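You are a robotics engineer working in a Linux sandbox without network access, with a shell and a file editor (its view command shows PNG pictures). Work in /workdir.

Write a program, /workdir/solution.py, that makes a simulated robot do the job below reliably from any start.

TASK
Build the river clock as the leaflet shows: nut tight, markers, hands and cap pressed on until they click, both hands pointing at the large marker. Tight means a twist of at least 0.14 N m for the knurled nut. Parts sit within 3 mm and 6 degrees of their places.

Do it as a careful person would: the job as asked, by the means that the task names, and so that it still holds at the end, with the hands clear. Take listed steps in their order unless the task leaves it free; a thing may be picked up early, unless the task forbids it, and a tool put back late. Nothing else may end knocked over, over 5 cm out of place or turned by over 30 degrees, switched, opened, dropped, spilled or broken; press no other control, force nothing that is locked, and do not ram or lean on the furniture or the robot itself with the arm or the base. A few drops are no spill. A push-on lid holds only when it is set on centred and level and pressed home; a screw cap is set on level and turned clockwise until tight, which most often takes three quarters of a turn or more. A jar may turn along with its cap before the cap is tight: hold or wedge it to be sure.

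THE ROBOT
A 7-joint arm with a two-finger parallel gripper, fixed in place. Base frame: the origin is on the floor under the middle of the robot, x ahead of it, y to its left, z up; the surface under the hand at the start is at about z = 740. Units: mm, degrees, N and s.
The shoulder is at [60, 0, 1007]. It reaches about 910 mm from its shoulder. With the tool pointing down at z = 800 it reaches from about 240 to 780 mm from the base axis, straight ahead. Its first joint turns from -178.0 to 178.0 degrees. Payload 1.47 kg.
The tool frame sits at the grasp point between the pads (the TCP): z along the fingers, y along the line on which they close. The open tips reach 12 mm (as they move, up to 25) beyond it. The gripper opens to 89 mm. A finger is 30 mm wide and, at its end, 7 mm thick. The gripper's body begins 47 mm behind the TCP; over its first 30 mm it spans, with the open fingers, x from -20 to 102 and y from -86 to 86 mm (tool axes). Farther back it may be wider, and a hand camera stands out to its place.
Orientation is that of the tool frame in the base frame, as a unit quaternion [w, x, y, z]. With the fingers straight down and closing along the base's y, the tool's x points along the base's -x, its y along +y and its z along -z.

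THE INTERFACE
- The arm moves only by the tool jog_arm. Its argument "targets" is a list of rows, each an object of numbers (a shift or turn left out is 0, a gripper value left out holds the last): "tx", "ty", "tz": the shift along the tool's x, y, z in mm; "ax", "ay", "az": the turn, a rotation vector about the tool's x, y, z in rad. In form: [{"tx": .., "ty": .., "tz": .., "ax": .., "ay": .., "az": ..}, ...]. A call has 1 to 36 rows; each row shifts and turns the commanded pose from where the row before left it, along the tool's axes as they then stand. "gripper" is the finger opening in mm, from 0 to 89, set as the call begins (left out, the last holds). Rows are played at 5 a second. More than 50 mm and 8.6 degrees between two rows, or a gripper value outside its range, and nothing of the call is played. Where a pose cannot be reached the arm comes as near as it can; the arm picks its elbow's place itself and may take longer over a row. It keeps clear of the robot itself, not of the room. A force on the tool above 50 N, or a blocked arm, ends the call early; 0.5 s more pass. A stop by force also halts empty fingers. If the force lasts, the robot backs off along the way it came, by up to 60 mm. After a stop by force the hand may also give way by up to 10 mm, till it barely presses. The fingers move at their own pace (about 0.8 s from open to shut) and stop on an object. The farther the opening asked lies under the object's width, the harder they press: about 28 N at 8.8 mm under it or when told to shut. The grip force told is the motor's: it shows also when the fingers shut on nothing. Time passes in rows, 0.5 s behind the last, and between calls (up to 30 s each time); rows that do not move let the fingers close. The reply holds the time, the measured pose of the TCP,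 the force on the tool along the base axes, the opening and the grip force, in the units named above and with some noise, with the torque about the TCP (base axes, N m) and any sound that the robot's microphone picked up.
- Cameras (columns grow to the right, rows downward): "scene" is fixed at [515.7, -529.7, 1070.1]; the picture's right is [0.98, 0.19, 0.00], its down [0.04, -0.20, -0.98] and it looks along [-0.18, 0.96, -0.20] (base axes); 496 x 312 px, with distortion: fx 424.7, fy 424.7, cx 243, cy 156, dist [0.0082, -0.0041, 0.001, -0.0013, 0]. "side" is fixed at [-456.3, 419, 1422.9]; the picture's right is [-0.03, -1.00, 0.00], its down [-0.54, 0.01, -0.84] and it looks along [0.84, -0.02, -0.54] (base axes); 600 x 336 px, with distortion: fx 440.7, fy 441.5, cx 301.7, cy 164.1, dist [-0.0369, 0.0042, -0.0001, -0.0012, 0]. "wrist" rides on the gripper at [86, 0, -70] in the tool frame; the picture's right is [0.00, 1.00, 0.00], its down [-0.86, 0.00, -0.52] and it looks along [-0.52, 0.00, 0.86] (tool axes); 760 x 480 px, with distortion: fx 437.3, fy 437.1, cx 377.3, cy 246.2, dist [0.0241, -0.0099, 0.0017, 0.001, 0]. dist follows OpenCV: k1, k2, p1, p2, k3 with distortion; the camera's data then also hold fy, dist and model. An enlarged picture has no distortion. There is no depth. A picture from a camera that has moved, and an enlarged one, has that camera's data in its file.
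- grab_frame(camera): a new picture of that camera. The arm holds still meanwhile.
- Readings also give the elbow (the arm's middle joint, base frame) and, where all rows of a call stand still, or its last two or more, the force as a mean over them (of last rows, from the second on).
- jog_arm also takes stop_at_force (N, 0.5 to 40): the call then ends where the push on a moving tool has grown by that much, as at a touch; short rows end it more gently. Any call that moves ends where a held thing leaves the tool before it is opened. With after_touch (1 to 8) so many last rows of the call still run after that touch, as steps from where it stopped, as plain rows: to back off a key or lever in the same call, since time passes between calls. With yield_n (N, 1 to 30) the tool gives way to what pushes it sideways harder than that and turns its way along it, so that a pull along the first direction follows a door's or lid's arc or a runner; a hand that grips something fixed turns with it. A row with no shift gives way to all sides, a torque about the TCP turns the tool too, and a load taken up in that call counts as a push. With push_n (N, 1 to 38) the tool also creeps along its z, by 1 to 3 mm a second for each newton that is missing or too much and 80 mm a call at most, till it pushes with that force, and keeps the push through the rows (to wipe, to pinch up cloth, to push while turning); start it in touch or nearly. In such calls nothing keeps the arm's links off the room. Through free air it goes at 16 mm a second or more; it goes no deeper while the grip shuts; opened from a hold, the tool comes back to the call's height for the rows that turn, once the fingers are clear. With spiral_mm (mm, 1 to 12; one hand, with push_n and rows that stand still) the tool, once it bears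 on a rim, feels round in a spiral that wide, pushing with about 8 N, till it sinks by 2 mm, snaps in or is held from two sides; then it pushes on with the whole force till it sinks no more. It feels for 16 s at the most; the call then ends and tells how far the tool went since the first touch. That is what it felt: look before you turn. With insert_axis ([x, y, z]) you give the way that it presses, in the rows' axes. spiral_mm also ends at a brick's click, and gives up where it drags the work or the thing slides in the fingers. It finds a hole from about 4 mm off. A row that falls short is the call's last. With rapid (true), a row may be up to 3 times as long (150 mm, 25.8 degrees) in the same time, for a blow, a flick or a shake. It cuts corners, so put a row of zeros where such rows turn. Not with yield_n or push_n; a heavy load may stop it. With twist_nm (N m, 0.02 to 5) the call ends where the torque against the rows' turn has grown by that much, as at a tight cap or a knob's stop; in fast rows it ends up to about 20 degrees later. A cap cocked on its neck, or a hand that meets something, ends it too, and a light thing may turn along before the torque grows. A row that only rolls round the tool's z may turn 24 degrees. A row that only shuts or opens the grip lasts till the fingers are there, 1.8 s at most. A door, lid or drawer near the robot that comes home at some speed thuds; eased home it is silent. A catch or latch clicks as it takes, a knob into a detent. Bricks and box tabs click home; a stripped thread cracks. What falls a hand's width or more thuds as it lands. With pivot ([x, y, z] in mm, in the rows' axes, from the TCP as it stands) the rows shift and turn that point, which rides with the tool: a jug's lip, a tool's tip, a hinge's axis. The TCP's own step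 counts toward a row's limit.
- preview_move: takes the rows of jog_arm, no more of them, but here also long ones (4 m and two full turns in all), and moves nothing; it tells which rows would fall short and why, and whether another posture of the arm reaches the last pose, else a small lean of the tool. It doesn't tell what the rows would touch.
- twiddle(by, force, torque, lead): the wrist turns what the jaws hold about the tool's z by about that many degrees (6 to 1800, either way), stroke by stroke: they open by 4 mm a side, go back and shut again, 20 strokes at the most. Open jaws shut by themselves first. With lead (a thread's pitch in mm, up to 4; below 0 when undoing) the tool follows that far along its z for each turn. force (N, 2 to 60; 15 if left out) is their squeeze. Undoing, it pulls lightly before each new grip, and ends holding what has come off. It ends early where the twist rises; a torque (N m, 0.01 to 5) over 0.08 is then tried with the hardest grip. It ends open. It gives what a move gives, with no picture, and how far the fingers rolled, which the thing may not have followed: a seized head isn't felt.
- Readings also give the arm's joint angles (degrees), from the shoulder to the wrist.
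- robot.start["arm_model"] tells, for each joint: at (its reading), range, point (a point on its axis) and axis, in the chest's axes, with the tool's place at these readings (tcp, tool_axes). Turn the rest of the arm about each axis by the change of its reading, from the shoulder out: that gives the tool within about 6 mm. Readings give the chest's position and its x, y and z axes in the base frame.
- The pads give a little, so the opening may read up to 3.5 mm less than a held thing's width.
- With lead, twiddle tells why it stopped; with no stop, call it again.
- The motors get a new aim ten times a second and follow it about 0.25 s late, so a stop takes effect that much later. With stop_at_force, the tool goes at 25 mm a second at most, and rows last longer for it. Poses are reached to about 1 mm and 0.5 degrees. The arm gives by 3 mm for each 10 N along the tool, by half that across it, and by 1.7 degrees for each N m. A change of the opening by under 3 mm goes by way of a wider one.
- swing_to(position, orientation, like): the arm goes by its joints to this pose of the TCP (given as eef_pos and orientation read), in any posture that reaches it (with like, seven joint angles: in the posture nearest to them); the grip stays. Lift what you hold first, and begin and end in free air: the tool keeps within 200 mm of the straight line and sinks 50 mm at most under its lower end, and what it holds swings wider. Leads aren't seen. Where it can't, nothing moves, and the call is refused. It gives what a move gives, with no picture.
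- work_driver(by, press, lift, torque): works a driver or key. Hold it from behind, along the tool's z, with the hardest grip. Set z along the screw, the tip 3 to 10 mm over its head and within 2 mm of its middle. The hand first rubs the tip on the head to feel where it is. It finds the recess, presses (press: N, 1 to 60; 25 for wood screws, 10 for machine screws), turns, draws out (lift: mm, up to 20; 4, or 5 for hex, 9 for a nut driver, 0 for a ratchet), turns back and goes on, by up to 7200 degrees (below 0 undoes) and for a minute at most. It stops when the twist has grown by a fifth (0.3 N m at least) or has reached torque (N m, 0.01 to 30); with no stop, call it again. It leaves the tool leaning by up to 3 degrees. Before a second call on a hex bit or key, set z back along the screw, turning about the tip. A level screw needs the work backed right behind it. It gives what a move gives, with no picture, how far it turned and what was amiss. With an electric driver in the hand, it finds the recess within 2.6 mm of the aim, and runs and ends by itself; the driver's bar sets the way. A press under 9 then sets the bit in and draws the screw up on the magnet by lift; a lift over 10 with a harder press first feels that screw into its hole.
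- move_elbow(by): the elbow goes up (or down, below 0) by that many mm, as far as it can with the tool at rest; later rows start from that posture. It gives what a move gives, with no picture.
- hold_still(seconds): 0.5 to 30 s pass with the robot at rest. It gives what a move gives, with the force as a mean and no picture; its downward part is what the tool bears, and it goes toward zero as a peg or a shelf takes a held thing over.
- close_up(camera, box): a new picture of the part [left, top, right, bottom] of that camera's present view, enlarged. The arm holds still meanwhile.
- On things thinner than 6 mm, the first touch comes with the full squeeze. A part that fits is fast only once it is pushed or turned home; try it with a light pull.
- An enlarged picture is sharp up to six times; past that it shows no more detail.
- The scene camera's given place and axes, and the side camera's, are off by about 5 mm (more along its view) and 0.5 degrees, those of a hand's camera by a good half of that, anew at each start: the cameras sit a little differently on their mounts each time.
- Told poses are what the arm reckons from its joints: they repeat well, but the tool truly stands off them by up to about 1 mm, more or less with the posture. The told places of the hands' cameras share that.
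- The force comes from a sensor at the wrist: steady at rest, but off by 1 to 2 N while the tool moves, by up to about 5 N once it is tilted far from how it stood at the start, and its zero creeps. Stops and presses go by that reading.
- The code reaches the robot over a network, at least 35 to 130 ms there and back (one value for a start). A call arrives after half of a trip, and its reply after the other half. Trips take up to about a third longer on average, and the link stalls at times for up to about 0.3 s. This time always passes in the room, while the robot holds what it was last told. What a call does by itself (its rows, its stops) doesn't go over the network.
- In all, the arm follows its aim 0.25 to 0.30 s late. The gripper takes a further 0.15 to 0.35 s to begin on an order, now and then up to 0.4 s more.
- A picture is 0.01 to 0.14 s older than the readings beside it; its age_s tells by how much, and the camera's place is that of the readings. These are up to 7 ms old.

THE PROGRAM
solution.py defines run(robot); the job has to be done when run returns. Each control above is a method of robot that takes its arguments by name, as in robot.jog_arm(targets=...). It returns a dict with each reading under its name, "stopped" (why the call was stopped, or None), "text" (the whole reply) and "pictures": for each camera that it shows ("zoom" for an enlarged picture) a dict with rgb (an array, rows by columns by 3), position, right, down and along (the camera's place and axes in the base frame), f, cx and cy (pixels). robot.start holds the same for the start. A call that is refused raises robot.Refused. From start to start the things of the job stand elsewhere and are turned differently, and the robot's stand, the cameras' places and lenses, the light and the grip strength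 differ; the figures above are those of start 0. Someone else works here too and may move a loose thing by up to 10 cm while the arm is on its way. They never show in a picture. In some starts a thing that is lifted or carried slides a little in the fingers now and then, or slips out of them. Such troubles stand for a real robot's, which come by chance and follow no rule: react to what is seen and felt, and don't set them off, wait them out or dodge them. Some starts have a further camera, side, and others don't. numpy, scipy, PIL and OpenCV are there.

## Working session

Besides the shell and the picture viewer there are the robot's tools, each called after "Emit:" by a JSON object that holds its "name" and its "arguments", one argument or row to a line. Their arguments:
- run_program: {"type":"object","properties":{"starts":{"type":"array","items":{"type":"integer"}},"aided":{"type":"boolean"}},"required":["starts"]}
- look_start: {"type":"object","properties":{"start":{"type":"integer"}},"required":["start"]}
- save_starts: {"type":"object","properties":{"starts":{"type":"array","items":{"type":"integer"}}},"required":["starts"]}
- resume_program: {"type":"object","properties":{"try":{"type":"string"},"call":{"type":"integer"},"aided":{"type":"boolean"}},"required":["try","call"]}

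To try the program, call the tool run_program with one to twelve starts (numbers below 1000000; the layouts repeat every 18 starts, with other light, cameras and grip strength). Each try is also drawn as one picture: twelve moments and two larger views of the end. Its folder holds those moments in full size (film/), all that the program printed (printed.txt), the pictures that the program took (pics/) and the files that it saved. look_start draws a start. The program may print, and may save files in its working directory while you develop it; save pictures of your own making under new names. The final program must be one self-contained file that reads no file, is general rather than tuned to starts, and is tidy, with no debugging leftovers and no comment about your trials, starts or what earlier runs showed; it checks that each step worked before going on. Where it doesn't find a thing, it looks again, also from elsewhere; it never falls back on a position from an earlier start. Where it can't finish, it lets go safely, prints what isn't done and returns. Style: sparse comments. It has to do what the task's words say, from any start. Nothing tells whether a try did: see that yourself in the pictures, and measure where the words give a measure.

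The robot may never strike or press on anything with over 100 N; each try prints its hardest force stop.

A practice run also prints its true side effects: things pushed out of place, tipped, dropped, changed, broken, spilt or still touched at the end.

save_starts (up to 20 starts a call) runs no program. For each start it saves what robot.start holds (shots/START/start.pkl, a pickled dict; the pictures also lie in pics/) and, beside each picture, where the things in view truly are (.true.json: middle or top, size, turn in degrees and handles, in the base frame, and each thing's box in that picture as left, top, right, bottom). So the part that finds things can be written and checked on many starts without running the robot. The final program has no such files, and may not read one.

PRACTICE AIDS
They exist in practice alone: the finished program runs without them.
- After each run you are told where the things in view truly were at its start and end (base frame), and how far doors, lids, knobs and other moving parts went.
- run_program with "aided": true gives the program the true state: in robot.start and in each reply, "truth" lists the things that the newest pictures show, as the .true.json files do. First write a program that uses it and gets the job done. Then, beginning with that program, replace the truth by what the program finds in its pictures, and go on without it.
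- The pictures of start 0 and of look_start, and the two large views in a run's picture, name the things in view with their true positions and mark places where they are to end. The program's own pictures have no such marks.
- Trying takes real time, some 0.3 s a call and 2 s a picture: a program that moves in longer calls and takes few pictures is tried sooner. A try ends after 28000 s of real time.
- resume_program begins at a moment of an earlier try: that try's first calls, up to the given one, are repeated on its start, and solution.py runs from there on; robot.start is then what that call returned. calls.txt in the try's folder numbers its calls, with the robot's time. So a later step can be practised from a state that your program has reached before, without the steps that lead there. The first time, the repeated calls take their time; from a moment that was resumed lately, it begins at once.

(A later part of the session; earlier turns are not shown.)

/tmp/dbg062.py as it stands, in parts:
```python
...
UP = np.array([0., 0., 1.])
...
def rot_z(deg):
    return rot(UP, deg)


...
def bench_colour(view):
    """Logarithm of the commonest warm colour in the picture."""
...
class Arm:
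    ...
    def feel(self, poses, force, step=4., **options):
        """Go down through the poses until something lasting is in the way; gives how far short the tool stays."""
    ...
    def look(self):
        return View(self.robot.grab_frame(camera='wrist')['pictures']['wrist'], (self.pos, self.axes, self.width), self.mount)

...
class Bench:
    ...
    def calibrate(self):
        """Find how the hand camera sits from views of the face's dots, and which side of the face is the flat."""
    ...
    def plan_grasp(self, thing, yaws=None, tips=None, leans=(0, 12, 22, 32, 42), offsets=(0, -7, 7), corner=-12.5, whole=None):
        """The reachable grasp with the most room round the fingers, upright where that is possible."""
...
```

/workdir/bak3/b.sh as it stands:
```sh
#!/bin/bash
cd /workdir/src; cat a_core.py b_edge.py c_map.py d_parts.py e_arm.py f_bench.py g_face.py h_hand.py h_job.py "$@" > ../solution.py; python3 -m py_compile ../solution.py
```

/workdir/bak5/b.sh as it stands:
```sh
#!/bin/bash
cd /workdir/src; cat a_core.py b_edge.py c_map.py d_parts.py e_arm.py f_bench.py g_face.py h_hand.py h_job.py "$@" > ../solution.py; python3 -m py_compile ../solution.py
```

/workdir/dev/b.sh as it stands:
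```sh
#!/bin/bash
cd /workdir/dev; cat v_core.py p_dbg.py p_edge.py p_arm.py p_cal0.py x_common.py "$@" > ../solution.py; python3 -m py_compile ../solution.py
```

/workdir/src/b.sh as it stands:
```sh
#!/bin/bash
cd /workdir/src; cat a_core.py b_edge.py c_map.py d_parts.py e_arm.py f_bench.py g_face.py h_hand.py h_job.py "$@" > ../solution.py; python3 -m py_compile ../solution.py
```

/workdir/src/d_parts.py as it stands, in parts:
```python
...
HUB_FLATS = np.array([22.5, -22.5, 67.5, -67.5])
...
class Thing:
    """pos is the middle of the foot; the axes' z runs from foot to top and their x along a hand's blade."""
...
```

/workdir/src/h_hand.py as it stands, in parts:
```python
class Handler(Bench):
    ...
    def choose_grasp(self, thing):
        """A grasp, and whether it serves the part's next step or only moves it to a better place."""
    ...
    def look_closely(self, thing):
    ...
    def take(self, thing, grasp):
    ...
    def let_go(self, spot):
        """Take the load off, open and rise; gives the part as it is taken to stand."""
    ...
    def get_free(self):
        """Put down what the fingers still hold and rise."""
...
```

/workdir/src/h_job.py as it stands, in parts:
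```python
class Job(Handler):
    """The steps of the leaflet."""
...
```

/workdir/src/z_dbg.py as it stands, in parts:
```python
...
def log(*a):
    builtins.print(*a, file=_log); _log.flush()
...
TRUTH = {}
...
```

View /workdir/m1.png

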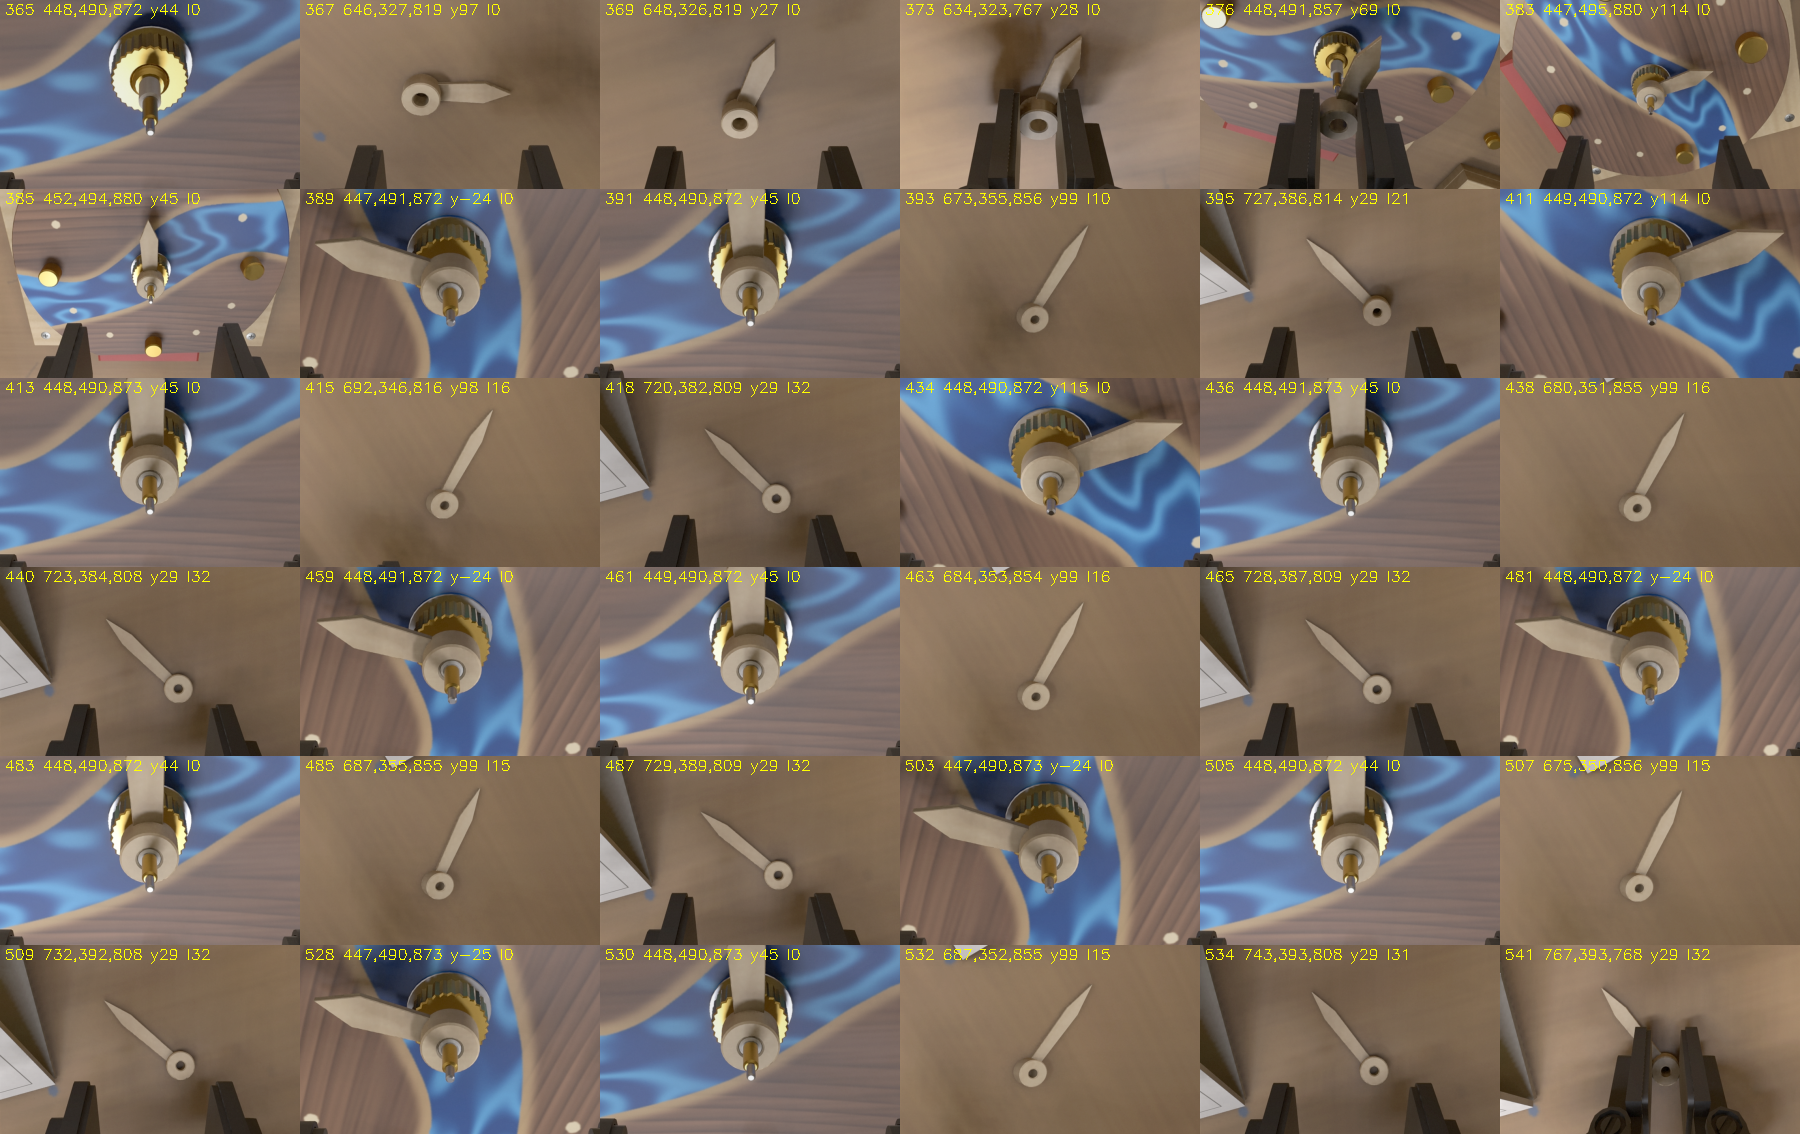

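```bash
cd /workdir/src; cat z_dbg.py z_nut.py z_exp.py; sed -n 1,30p f_bench.py; sed -n 118,160p f_bench.py; sed -n 262,283p f_bench.py
```

```text
import builtins, pickle, sys, time as _time
_log = open('log.txt', 'w')
_STD = ('time','eef_pos','orientation','wrist_force','torque','grip_width','grip_force','joint angles','elbow','chest position','chest axes','mean force',"joints allow a turn about the tool's z of")
np.set_printoptions(precision=2, suppress=True, linewidth=200)
JOINTS = True
def log(*a):
    builtins.print(*a, file=_log); _log.flush()
def _f(v, n=1): return ','.join('%.*f' % (n, x) for x in v)
def short(l):
    return l.replace('the force on the tool changed by as much as was asked', 'TOUCH').replace("; the commanded pose now lies on the row's line, as far along as the tool got", '')
_read = Arm.read; CALLS = [-1]
def _traced(a, r):
    _read(a, r); CALLS[0] += 1
    fr = sys._getframe(1); names = []
    while fr and len(names) < 3 and fr.f_code.co_name not in ('run', '<module>'):
        if fr.f_code.co_name not in ('jog', 'move', 'rise', 'wrapped'): names.append(fr.f_code.co_name)
        fr = fr.f_back
    d = (a.pos - a.aim[0]).round(1) if hasattr(a, 'aim') else ''
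    log(' #%d %.0f' % (CALLS[0], r['time']), '<'.join(names[:2]), _f(a.pos), 'y%.1f,%.1f' % tuple(wrap(np.array(yaw_and_lean(a.axes)))), 'd', _f(d), 'F', _f(a.force), 'T', _f(a.torque, 2), 'w', r['grip_width'], round(r['grip_force']),
        *(['j', _f(r['joint angles'], 0)] if JOINTS else []), *[short(l) for l in r['text'].split('\n') if l.split(':')[0] not in _STD])
Arm.read = _traced
TRUTH = {}
class _Spy:
    def __init__(self, robot): self.r = robot; self.start = robot.start; self.Refused = robot.Refused
    def __getattr__(self, name):
        def call(**k):
            r = getattr(self.r, name)(**k)
            if name == 'preview_move': CALLS[0] += 1; log('preview', r['text'][:600].replace('\n', ' | '), list(r))
            if name in ('grab_frame', 'close_up'): CALLS[0] += 1; TRUTH['last'] = r.get('truth', [])
            return r
        return call
_init = Arm.__init__
Arm.__init__ = lambda self, robot: _init(self, _Spy(robot))
def pack(v):
    return dict(pic=dict(rgb=v.rgb.astype(np.uint8), position=v.told[0], right=v.told[1][:, 0], down=v.told[1][:, 1], along=v.told[1][:, 2], f=v.f[0], fy=v.f[1], cx=v.c[0], cy=v.c[1], dist=v.dist), tool=v.tool)
_kept = open('keep.pkl', 'wb')
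def keep(name, bench, views, **more):
    pickle.dump(dict(name=name, views=[pack(v) for v in views], mount=bench.arm.mount, colour=bench.colour, truth=TRUTH.get('last'),
                     things=[(t.kind, t.pos, t.axes, t.fitted) for t in bench.things], **more), _kept); _kept.flush()
def spy(bench, P, half, cam='scene'):
    robot = bench.arm.robot
    v = View(robot.start['pictures'][cam] if cam in robot.start['pictures'] else robot.grab_frame(camera=cam)['pictures'][cam], None, np.zeros(6))
    u = v.project(np.array(P, float)); h = half * v.scale(np.array(P, float)); w = h * v.size[0] / v.size[1]
    return View(robot.close_up(camera=cam, box=[int(max(0, u[0] - w)), int(max(0, u[1] - h)), int(min(v.size[0], u[0] + w)), int(min(v.size[1], u[1] + h))])['pictures']['zoom'], None, np.zeros(6))
def show_things(b):
    for t in b.things: log('   ', t.kind, _f(t.pos), 'yaw %.1f' % t.yaw, '' if t.standing else 'AXIS ' + _f(t.axes[:, 2], 2), 'fitted' * t.fitted)
def after(cls, name, then):
    f = getattr(cls, name)
    def wrapped(self, *a, **k):
        t = _time.process_time(); r = f(self, *a, **k); then(self, r, _time.process_time() - t, *a, **k); return r
    setattr(cls, name, wrapped)
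NAMES = {'face': 'clock face', 'movement': 'clock movement', 'nut': 'knurled nut', 'cap': 'center cap', 'small marker': 'small hour marker', 'large marker': 'large hour marker'}
def true_near(kind, pos):
    T = [t for t in TRUTH.get('last') or [] if t['name'] == NAMES.get(kind, kind)]
    if not T: return ''
    t = min(T, key=lambda t: np.linalg.norm(np.array(t['centre']) - pos))
    p = np.array(t['centre'], float) - {'hour hand': 15, 'minute hand': 22, 'face': 5.5}.get(kind, 0) * heading(t['yaw'] + 90); p[2] = t['foot_top_z'][0]
    return 'TRUE-est %s yaw %s tilt %s' % (_f(p - pos), t['yaw'], t['tilt'])
def _tilt(axes): return math.degrees(math.acos(min(1, abs(axes[2, 2]))))
after(Bench, 'map_parts', lambda b, r, t, s: (log('parts %.1fs' % t), show_things(b), keep('survey', b, s.views)))
after(Bench, 'fit_dots', lambda b, r, t, f, s, **a: (log('* face', r, _f(f.pos, 2), '%.2f' % f.yaw, [len(x[1]) for x in s], true_near('face', f.pos), *(['mount', _f(b.arm.mount, 3)] if a else []))))
after(Handler, 'locate', lambda b, r, t, th, v: (log('* locate', r, th.kind, _f(th.pos), '%.1f' % th.yaw, 'axis', _f(th.axes[:, 2]), true_near(th.kind, th.pos)), keep('locate ' + th.kind, b, v, guess=(th.pos, th.axes))))
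def _hold(b, r, t):
    a, h = b.arm, b.held; pos = a.pos + a.axes @ h.pos
    log('* hold', h.kind, _f(h.pos), 'slide,turn', _f(r), true_near(h.kind, pos))
    keep('hold ' + h.kind, b, LAST[-1:], held=(h.pos, h.axes))
after(Handler, 'sight_hold', _hold)
LAST = []
def _enl(a, r, t, *k): LAST[:] = [r]
after(Arm, 'enlarge', _enl)
_fit_edges = fit_edges; FITS = []
def fit_edges(*a, **k):
    r = _fit_edges(*a, **k); FITS[:] = FITS[-5:] + [r]; return r
def _sight(b, r, t, pinch):
    a = b.arm; axes = a.axes @ pinch.hold[1].T; p = a.pos - axes @ pinch.hold[0]; p0, a0 = pinch.pose(np.zeros(3), np.eye(3))
    log('* held face', pinch.angle, pinch.side, 'offset', _f((p - a.pos) @ a.axes + p0 @ a0), 'yaw %.1f' % bearing(axes[:, 0]), true_near('face', p), 'shaft', _f(r[0] - b.one('movement').pos), 'ray', _f(r[1]))
after(Job, 'sight_held_face', _sight)
after(Job, 'look_at_shaft', lambda b, r, t, *a: log('* shaft', _f(b.one('movement').pos, 2), '%.2f' % FITS[-1].share, true_near('movement', b.one('movement').pos)))
after(Job, 'is_seated', lambda b, r, t, p: log('* seated', r, p.kind, _f(FITS[-1].pos - p.pos), 'yaw-90 %.1f face %.1f' % (p.yaw - 90, b.one('face').yaw), '%.2f' % FITS[-1].share, true_near(p.kind, p.pos)))
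after(Job, 'washer_is_on', lambda b, r, t: log('* washer on', r, '%.2f' % FITS[-1].share))
after(Job, 'nut_height', lambda b, r, t: log('* nut height', r))
after(Job, 'tighten', lambda b, r, t, y: log('* twist %.3f' % r))
after(Handler, 'take', lambda b, r, t, th, g: log('* took', th.kind, _f(g.pos), 'yaw %.0f lean %d w %.0f/%.0f' % g[1:5]))
after(Job, 'rank_pinches', lambda b, r, t: log('* pinches %.1fs' % t, [(p.angle, p.side) for p, _ in r[:8]]))
after(Handler, 'lower', lambda b, r, t, *a, **k: log('* lowered %.1f' % r, b.arm.sounds))
after(Job, 'prepare', lambda b, r, t: log('* jig', _f(b.one('jig').pos, 2), '%.2f' % b.one('jig').yaw))
def print(*a): log("!!", *a)
_close_ups = Bench.close_ups
def _cu(b, *a):
    v = _close_ups(b, *a); name = sys._getframe(1).f_code.co_name
    if name != 'look_closely': keep(name, b, v)
    return v
Bench.close_ups = _cu
def run(robot):
    arm = Arm(robot); R = arm.robot; P, A = arm.aim
    def yaw():
        arm.look(); T = {t['name']: t for t in TRUTH['last']}
        return 'n%d' % (T['knurled nut']['yaw'] - T['clock movement']['yaw'])
    def regrip(turn=0, dz=0, dx=0, width=0, tilt=0):
        arm.grip(32); arm.roll(wrap(157 - turn - yaw_and_lean(arm.aim[1])[0] - 120) + 120); arm.move(P + dz * UP + dx * heading(157 - turn), upright(157 - turn) @ rot([1, 0, 0], tilt), rest=1); arm.jog([], rest=3); arm.zero(); arm.grip(width, rest=2)
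    def cycle(tag, n=8):
        out = []
        for i in range(n):
            arm.roll(-5, rest=1); out.append('%.2f' % arm.twist)
        log('*', tag, *out, 'F', _f(arm.force), yaw())
    log('*', yaw())
    regrip(0); cycle('plain')
    regrip(120); cycle('yaw')
    regrip(120, dz=4); cycle('high')
    regrip(120, dz=-1.2); cycle('low')
    regrip(120, tilt=3); cycle('tilt')
    regrip(120)
    for i in range(6):
        arm.grip(34); arm.roll(-120, gripper=0.); a = yaw(); arm.grip(34); arm.roll(125); log('* close rolling', a)
    regrip(60, dz=10, width=13.5)
    arm.move(arm.aim[0] - 6 * UP, step=2, stop_at_force=3.)
    out = []
    for i in range(6):
        p, a = arm.aim; arm.jog([(p, a @ rot_z(8))], push_n=30., rest=3 if i == 0 else 0); out.append('%.2f/%.0f' % (arm.twist, arm.push))
    log('* tips', *out, yaw())
    arm.aim = arm.pos, arm.axes; arm.rise(12)
    arm.grip(32)
JOINTS = False
def run(robot):
    b = Job(robot); a = b.arm
    a.mount = np.array([1.381, 0.198, -2.246, -0.145, 0.144, 0.313])
    b.things = [Thing('jig', [378.6,349.7,751.4], rot_z(-45)), Thing('face', [378.9,349.4,770], rot_z(-46)), Thing('movement', [378.6,349.7,751.35], rot_z(-45))]
    b.colour = bench_colour(a.look())
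    def tr(tag):
        a.look(); log('* ', tag, [(t['name'], t['centre'], t['yaw'], t['tilt']) for t in TRUTH['last'] if t['name'] in ('hour hand', 'clock face', 'clock movement')])
    tr('start')
    foot = np.array([378.6, 349.7, 797.2]); yaw = 66 - 22.5
    b.go(foot + (45 + tip_reach(15)) * UP, upright(yaw), width=27)
    a.move(foot + (3.5 + tip_reach(15)) * UP, step=8, rest=2)
    a.zero(); a.grip(0, rest=2); tr('gripped')
    for k in range(8):
        a.roll(-3, rest=1); tr('rolled %d twist %.2f' % (-3 * k - 3, a.twist))
    a.grip(25); tr('open'); a.grip(0, rest=2)
    for k in range(5):
        a.rise(1.2, rest=1); log('* pull %.1f' % a.push)
    tr('pulled')
    for k in range(6):
        a.rise(-1.4, rest=1); log('* push %.1f' % a.push)
    a.rise(2, rest=1); a.grip(25); a.rise(40); tr('end')


Grasp = namedtuple('Grasp', 'pos yaw lean width opening squeeze', defaults=[0])


def find_dot(view, point):
    """Pixel of the white dot within a few mm of the point, or None."""
    offsets = grid((0, 0), 5, .25, 0)
    radius = apart(offsets, 0)
    for attempt in range(3):
        pixels = view.project(point + offsets)
        if not view.inside(pixels).all():
            return None
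        patch = view.sample(pixels, view.rgb).min(2)
        if attempt == 0:
            point = point + offsets[np.unravel_index(cv2.GaussianBlur(patch, (0, 0), 6).argmax(), patch.shape)]
            continue
        high, low = np.median(patch[radius < 1.3]), np.median(patch[(radius > 3.7) & (radius < 5)])
        if high < 1.2 * low + 2:
            return None
        weight = ramp((patch - low) / (high - low), .3, .7) * (radius < 4)
        point = point + (weight[..., None] * offsets).sum((0, 1)) / weight.sum()
    return view.project(point) if 14 < weight.sum() / 16 < 27 else None


class Bench:
    """What stands where, and how the arm gets about among it."""

    def __init__(self, robot):
        self.arm = Arm(robot)
    def go_to_look(self, pos, axes, width):
        """Near its shoulder the arm may drift into a mirrored posture, in which its readings are off; that is undone."""
        self.go(pos, axes, width)
        if abs(self.arm.joints[2]) > 70:
            self.change_posture(pos, axes)

    def viewpoint(self, target, yaw, lean, distance):
        """Pose that has the target in the middle of the picture, or as nearly as the arm reaches."""
        axes, (place, turn) = upright(yaw, lean), self.arm.lens_place
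        pos = target - axes @ (place + distance * turn[:, 2])
        for _ in range(20):
            if self.arm.kin.reaches(pos, axes):
                break
            pos = pos - 15 * heading(self.arm.kin.azimuth(pos))
        return pos, axes

    def overhead(self, target, yaw):
        return self.viewpoint(at_height(target, TABLE), yaw, 31, 500)

    def find_jig(self):
        arm = self.arm
        azimuth = arm.kin.azimuth(arm.pos)
        arm.move(at_height(arm.pos, 1130), gripper=89.)
        for turn in (15, 45, 75, -15, -45, 105, -75, 135, -105):
            centre = arm.kin.shoulder + 500 * heading(azimuth + turn)
            if abs(azimuth + turn) < 140 and arm.swing(*self.overhead(centre, azimuth + turn)):
                view = arm.look()
                score, pos, yaw = Survey([view]).find(PATTERNS['jig'], at_height(centre, 756), 400, 6.)
                if score > .7:
                    self.colour = bench_colour(view)
                    self.things.append(Thing('jig', at_height(pos, TABLE + 12), rot_z(yaw)))
                    return
        raise Trouble('the jig is not in sight')

    def survey(self):
        """Look over the whole bench, each time from other places."""
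        jig, views = self.one('jig'), []
        x, y = ((0, 0), (70, -70), (-70, 70))[self.surveys % 3]
        self.surveys += 1
        for along in (370, 120, -140):
            self.go_to_look(*self.overhead(jig.spot(along + x, y), jig.yaw + 90), 89)
            views.append(self.arm.look())
        self.map_fixtures(Survey(views))
        fit = least_squares(misfit, np.zeros(10), loss='soft_l1', f_scale=.3)
        if not sights or np.percentile(np.abs(fit.fun[:-7]), 80) > .7:
            return False
        face.pos, face.axes = face.pos + fit.x[:3], rot_z(face.yaw + fit.x[3])
        self.arm.mount = self.arm.mount + scale * fit.x[4:]
        return True

    def calibrate(self):
        """Find how the hand camera sits from views of the face's dots, and which side of the face is the flat."""
        face, sights = self.one('face'), []
        azimuth = self.arm.kin.azimuth(face.pos)
        for turn, aside in ((125, 0), (0, -75), (0, 75), (-125, 0), (-60, 0), (60, 0)):
            target = face.spot(0, 0, 14) + aside * heading(azimuth - 90) - abs(aside) / 3 * heading(azimuth)
            self.go_to_look(*self.viewpoint(target, azimuth + turn, 0, 230), 89)
            sights += self.sight_dots(self.arm.look(), face)
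            if len(sights) >= 4 and self.fit_dots(face, sights, free_mount=True):
                survey = Survey([s[0] for s in sights], self.colour)
                scores = [survey.near(PATTERNS['twelve'], face.spot(0, 0, 14), 1, 1., [face.yaw + turn])[0] for turn in (0, 180)]
                face.axes = rot_z(face.yaw + 180 * np.argmax(scores))
                return
        raise Trouble('the dots on the face cannot be made out')
```

```bash
cd /workdir/src; sed -n 85,175p e_arm.py; sed -n 55,75p f_bench.py; cd ..; grep -h "took .* hand" runs/0[56]*/log.txt | grep -v "lean 0" | head -40
```

```text
        self.mount = np.zeros(6)
        self.sounds = ''
        self.read(robot.start)
        self.aim = self.pos, self.axes
        self.zero()
        self.lens = self.look()
        self.lens_place = (self.lens.pos - self.pos) @ self.axes, self.axes.T @ self.lens.axes

    def read(self, reply):
        w, x, y, z = reply['orientation']
        self.pos, self.axes = np.array(reply['eef_pos'], float), Rotation.from_quat([x, y, z, w]).as_matrix()
        self.force = np.array(reply.get('mean force', reply['wrist_force']), float)
        self.torque = np.array(reply['torque'], float)
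        self.width, self.joints = reply['grip_width'], np.array(reply['joint angles'], float)
        self.sounds += str(reply.get('heard') or '')
        self.reply = reply

    def zero(self):
        """Count forces and sounds from now."""
        self.unloaded, self.sounds = (self.force, self.torque), ''

    @property
    def push(self):
        return self.force[2] - self.unloaded[0][2]

    @property
    def twist(self):
        return self.torque[2] - self.unloaded[1][2]

    def snapped(self):
        return self.sounds.rfind('snap') > self.sounds.rfind('pop')

    def rows(self, poses, step, turn):
        rows, (p, r) = [], self.aim
        for pos, axes in poses:
            spin = Rotation.from_matrix(r.T @ axes).as_rotvec()
            n = max(1, math.ceil(max(np.linalg.norm(pos - p) / step, np.degrees(np.linalg.norm(spin)) / turn)))
            for _ in range(n):
                rows.append(dict(zip(('tx', 'ty', 'tz', 'ax', 'ay', 'az'), map(float, np.r_[(pos - p) @ r, spin] / n))))
                r = r @ Rotation.from_rotvec(spin / n).as_matrix()
            p = pos
        return rows, (np.array(p, float), r)

    def jog(self, poses, step=45., turn=8.5, rest=0, **options):
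        """Straight lines through the poses; False if the arm stopped or fell short."""
        rows, self.aim = self.rows(poses, step, turn)
        rows += [{'tx': 0.}] * rest
        for first in range(0, len(rows), 36):
            self.read(self.robot.jog_arm(targets=rows[first:first + 36], **options))
            if self.reply['stopped'] or 'out of reach' in self.reply['text']:
                self.aim = self.pos, self.axes
                return False
        return True

    def feel(self, poses, force, step=4., **options):
        """Go down through the poses until something lasting is in the way; gives how far short the tool stays."""
        self.zero()
        end = poses[-1][0][2]
        for _ in range(3):
            before = self.pos[2]
            ahead = [pose for pose in poses[:-1] if pose[0][2] < before] + poses[-1:]
            if (self.jog(ahead, step, stop_at_force=force, **options) or 'force' not in str(self.reply['stopped'])
                    or self.push > 1.5 or before - self.pos[2] < 1 or self.pos[2] < end + 3.5):
                break
        return self.pos[2] - end

    def can_follow(self, poses):
        reply = self.robot.preview_move(targets=self.rows(poses, 500, 90)[0])
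        return 'every row is in reach' in reply['text']

    def roll(self, angle, lead=0., turn=24., **options):
        """Turn about the fingers, anticlockwise from above, following a thread of that pitch."""
        pos, axes = self.aim
        angles = np.linspace(0, angle, 1 + math.ceil(abs(angle) / 23.5))[1:]
        return self.jog([(pos - axes[:, 2] * lead * a / 360, axes @ rot_z(-a)) for a in angles], turn=turn, **options)

    def true_up(self):
        """In free air: let the reckoned aim follow the readings, as the robot's own aim drifts from it."""
        pos, axes = self.aim
        drift = Rotation.from_matrix(self.axes @ axes.T).as_rotvec(degrees=True)
        self.aim = pos + .7 * (self.pos - pos), rot(drift, .4) @ axes

    def move(self, pos, axes=None, **options):
        return self.jog([(np.array(pos, float), self.aim[1] if axes is None else axes)], **options)

    def rise(self, height, **options):
        return self.move(self.aim[0] + height * UP, **options)

    def grip(self, width, rest=1):
        self.jog([], rest=rest, gripper=float(np.clip(width, 0, 89)))
        return self.width
        """Level distance from the gripper to the things that it reaches down to; it may just touch the floor."""
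        points = pos + tool_points(width) @ axes.T
        points[np.abs(points[:, 2] - floor - .5) < 2.5, 2] = floor + 3
        distance, depth = gaps([t for t in self.things if t not in skip], points)
        return np.where(depth > -1.5, distance, 99).min()

    def floor(self, points):
        supports = [t for t in self.things if t.kind in ('jig', 'block', 'face')]
        flat = np.reshape(points, (-1, 3))
        distance, depth = gaps(supports, flat)
        return np.where(distance < 0, depth + flat[:, 2:], TABLE).max(1).reshape(np.shape(points)[:-1])

    def go(self, pos, axes, width=None, margin=11., skip=None):
        """Travel as low as the things on the way allow, turning the way that the wrist can."""
        arm, (start, turn) = self.arm, self.arm.aim
        (yaw, lean), (yaw_end, lean_end) = yaw_and_lean(turn), yaw_and_lean(axes)
        azimuth, azimuth_end = arm.kin.azimuth(start), arm.kin.azimuth(pos)
        spin = azimuth_end - azimuth + wrap(yaw_end - azimuth_end) - wrap(yaw - azimuth)
        rows = max(1, math.ceil(apart(pos, start) / (20 if self.held else 40)), math.ceil(math.hypot(spin, lean_end - lean) / 8.4))
        poses = [(start + (pos - start) * s, upright(yaw + spin * s, lean + (lean_end - lean) * s))
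                 for s in np.linspace(0, 1, 3 * rows + 1)]
* took minute hand 809.6,68.5,772.3 yaw 5 lean 22 w 14/27
* took hour hand 775.9,324.6,773.8 yaw 54 lean 32 w 16/23
* took minute hand 827.0,152.1,773.1 yaw 11 lean 22 w 14/27
* took hour hand 771.9,316.9,773.2 yaw 54 lean 32 w 16/29
* took minute hand 748.8,381.9,772.1 yaw 29 lean 22 w 14/27
* took hour hand 684.1,355.3,770.6 yaw 30 lean 12 w 16/29
* took minute hand 809.0,68.5,771.5 yaw 5 lean 22 w 14/27
* took minute hand 811.4,219.3,772.0 yaw 16 lean 22 w 14/27
* took minute hand 736.7,237.4,771.0 yaw 19 lean 12 w 14/27
* took hour hand 772.1,317.4,773.7 yaw 54 lean 32 w 16/29
* took hour hand 717.4,289.1,772.0 yaw 24 lean 12 w 16/29
```

```bash
cd /workdir/src; cat > z_far.py <<'E'
JOINTS = False
def run(robot):
    b = Job(robot); a = b.arm
    b.things = [Thing('jig', [449,492,751.4], rot_z(-45)), Thing('face', [449,492,770], rot_z(-42)), Thing('movement', [449,492,751.4], rot_z(-45)),
                Thing('block', [559,233,740], rot_z(135)), Thing('leaflet', [575,589,740], rot_z(-45))]
    b.colour = bench_colour(a.look()); b.calibrate()
    for t in b.things: t.fitted = True
    hand = Thing('minute hand', [747, 382, 740], rot_z(74))
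    def tr(tag):
        a.look(); log('* ', tag, [(t['name'], t['centre'], t['yaw'], t['tilt']) for t in TRUTH['last'] if t['name'] == 'minute hand'])
    for name, f in [('orig', lambda t: b.choose_grasp(t)[0])] * 2 + [('flats', lambda t: b.plan_grasp(t, t.yaw + HUB_FLATS))] * 2 + [('flats near', lambda t: b.plan_grasp(t, t.yaw + HUB_FLATS[:2]))] * 2 + [('orig', lambda t: b.choose_grasp(t)[0])]:
        b.things = [t for t in b.things if t.kind != 'minute hand'] + [hand]
        if not b.look_closely(hand): log('lost'); break
        g = f(hand); log('* TRY', name, g)
        if g is None: continue
        pos, axes = hand.pos.copy(), hand.axes
        try:
            b.take(hand, g); tr('held')
            a.feel([(a.aim[0] - 16 * UP, a.aim[1])], 2.5, step=3); b.let_go(pos)
        except Trouble as e:
            log('!!', e); tr('missed'); b.get_free()
        hand = Thing('minute hand', pos, axes)
E
./b.sh z_dbg.py z_far.py
```

```text
(no output)
```

Emit:
{"name": "resume_program", "arguments": {
  "try": "065_start232",
  "call": 351,
  "aided": true
}}

```text
start 232: the program ran to its end; ended at 845 s after 116 calls; force stops 0; side effects: none; picture: runs/066_start232/film.png
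truly, at the start (base frame, mm): clock movement middle [645.0, 103.0, 774.0], turned 37.0 degrees; clock face middle [313.0, 674.0, 771.0], turned -25.0 degrees; washer middle [616.0, 176.0, 767.0], turned -135.0 degrees; large hour marker middle [532.0, 260.0, 758.0], turned -135.0 degrees; small hour marker middle [426.0, 287.0, 748.0], turned -16.0 degrees; small hour marker middle [701.0, 231.0, 748.0], turned -62.0 degrees; small hour marker middle [466.0, 254.0, 748.0], turned 88.0 degrees; knurled nut middle [639.0, 398.0, 744.0], turned 148.0 degrees; hour hand middle [650.0, 326.0, 744.0], turned -84.0 degrees; minute hand middle [753.0, 403.0, 744.0], turned -16.0 degrees; center cap middle [532.0, 343.0, 745.0], turned -136.0 degrees; drilled block middle [559.0, 233.0, 753.0], turned -45.0 degrees
truly, at the end (base frame, mm): clock movement middle [449.0, 491.0, 786.0], turned 45.0 degrees; clock face middle [454.0, 496.0, 777.0], turned -43.0 degrees; washer middle [450.0, 491.0, 785.0], turned -136.0 degrees; large hour marker middle [492.0, 537.0, 785.0], turned -116.0 degrees; small hour marker middle [408.0, 446.0, 785.0], turned -6.0 degrees; small hour marker middle [404.0, 534.0, 785.0], turned -34.0 degrees; small hour marker middle [496.0, 450.0, 785.0], turned 103.0 degrees; knurled nut middle [449.0, 491.0, 790.0], turned -100.0 degrees; hour hand middle [460.0, 502.0, 802.0], turned -43.0 degrees; minute hand middle [754.0, 403.0, 744.0], turned -17.0 degrees; center cap middle [532.0, 343.0, 745.0], turned -136.0 degrees; drilled block middle [559.0, 233.0, 753.0], turned -45.0 degrees; leaflet middle [645.0, 659.0, 873.0], turned -45.0 degrees
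```

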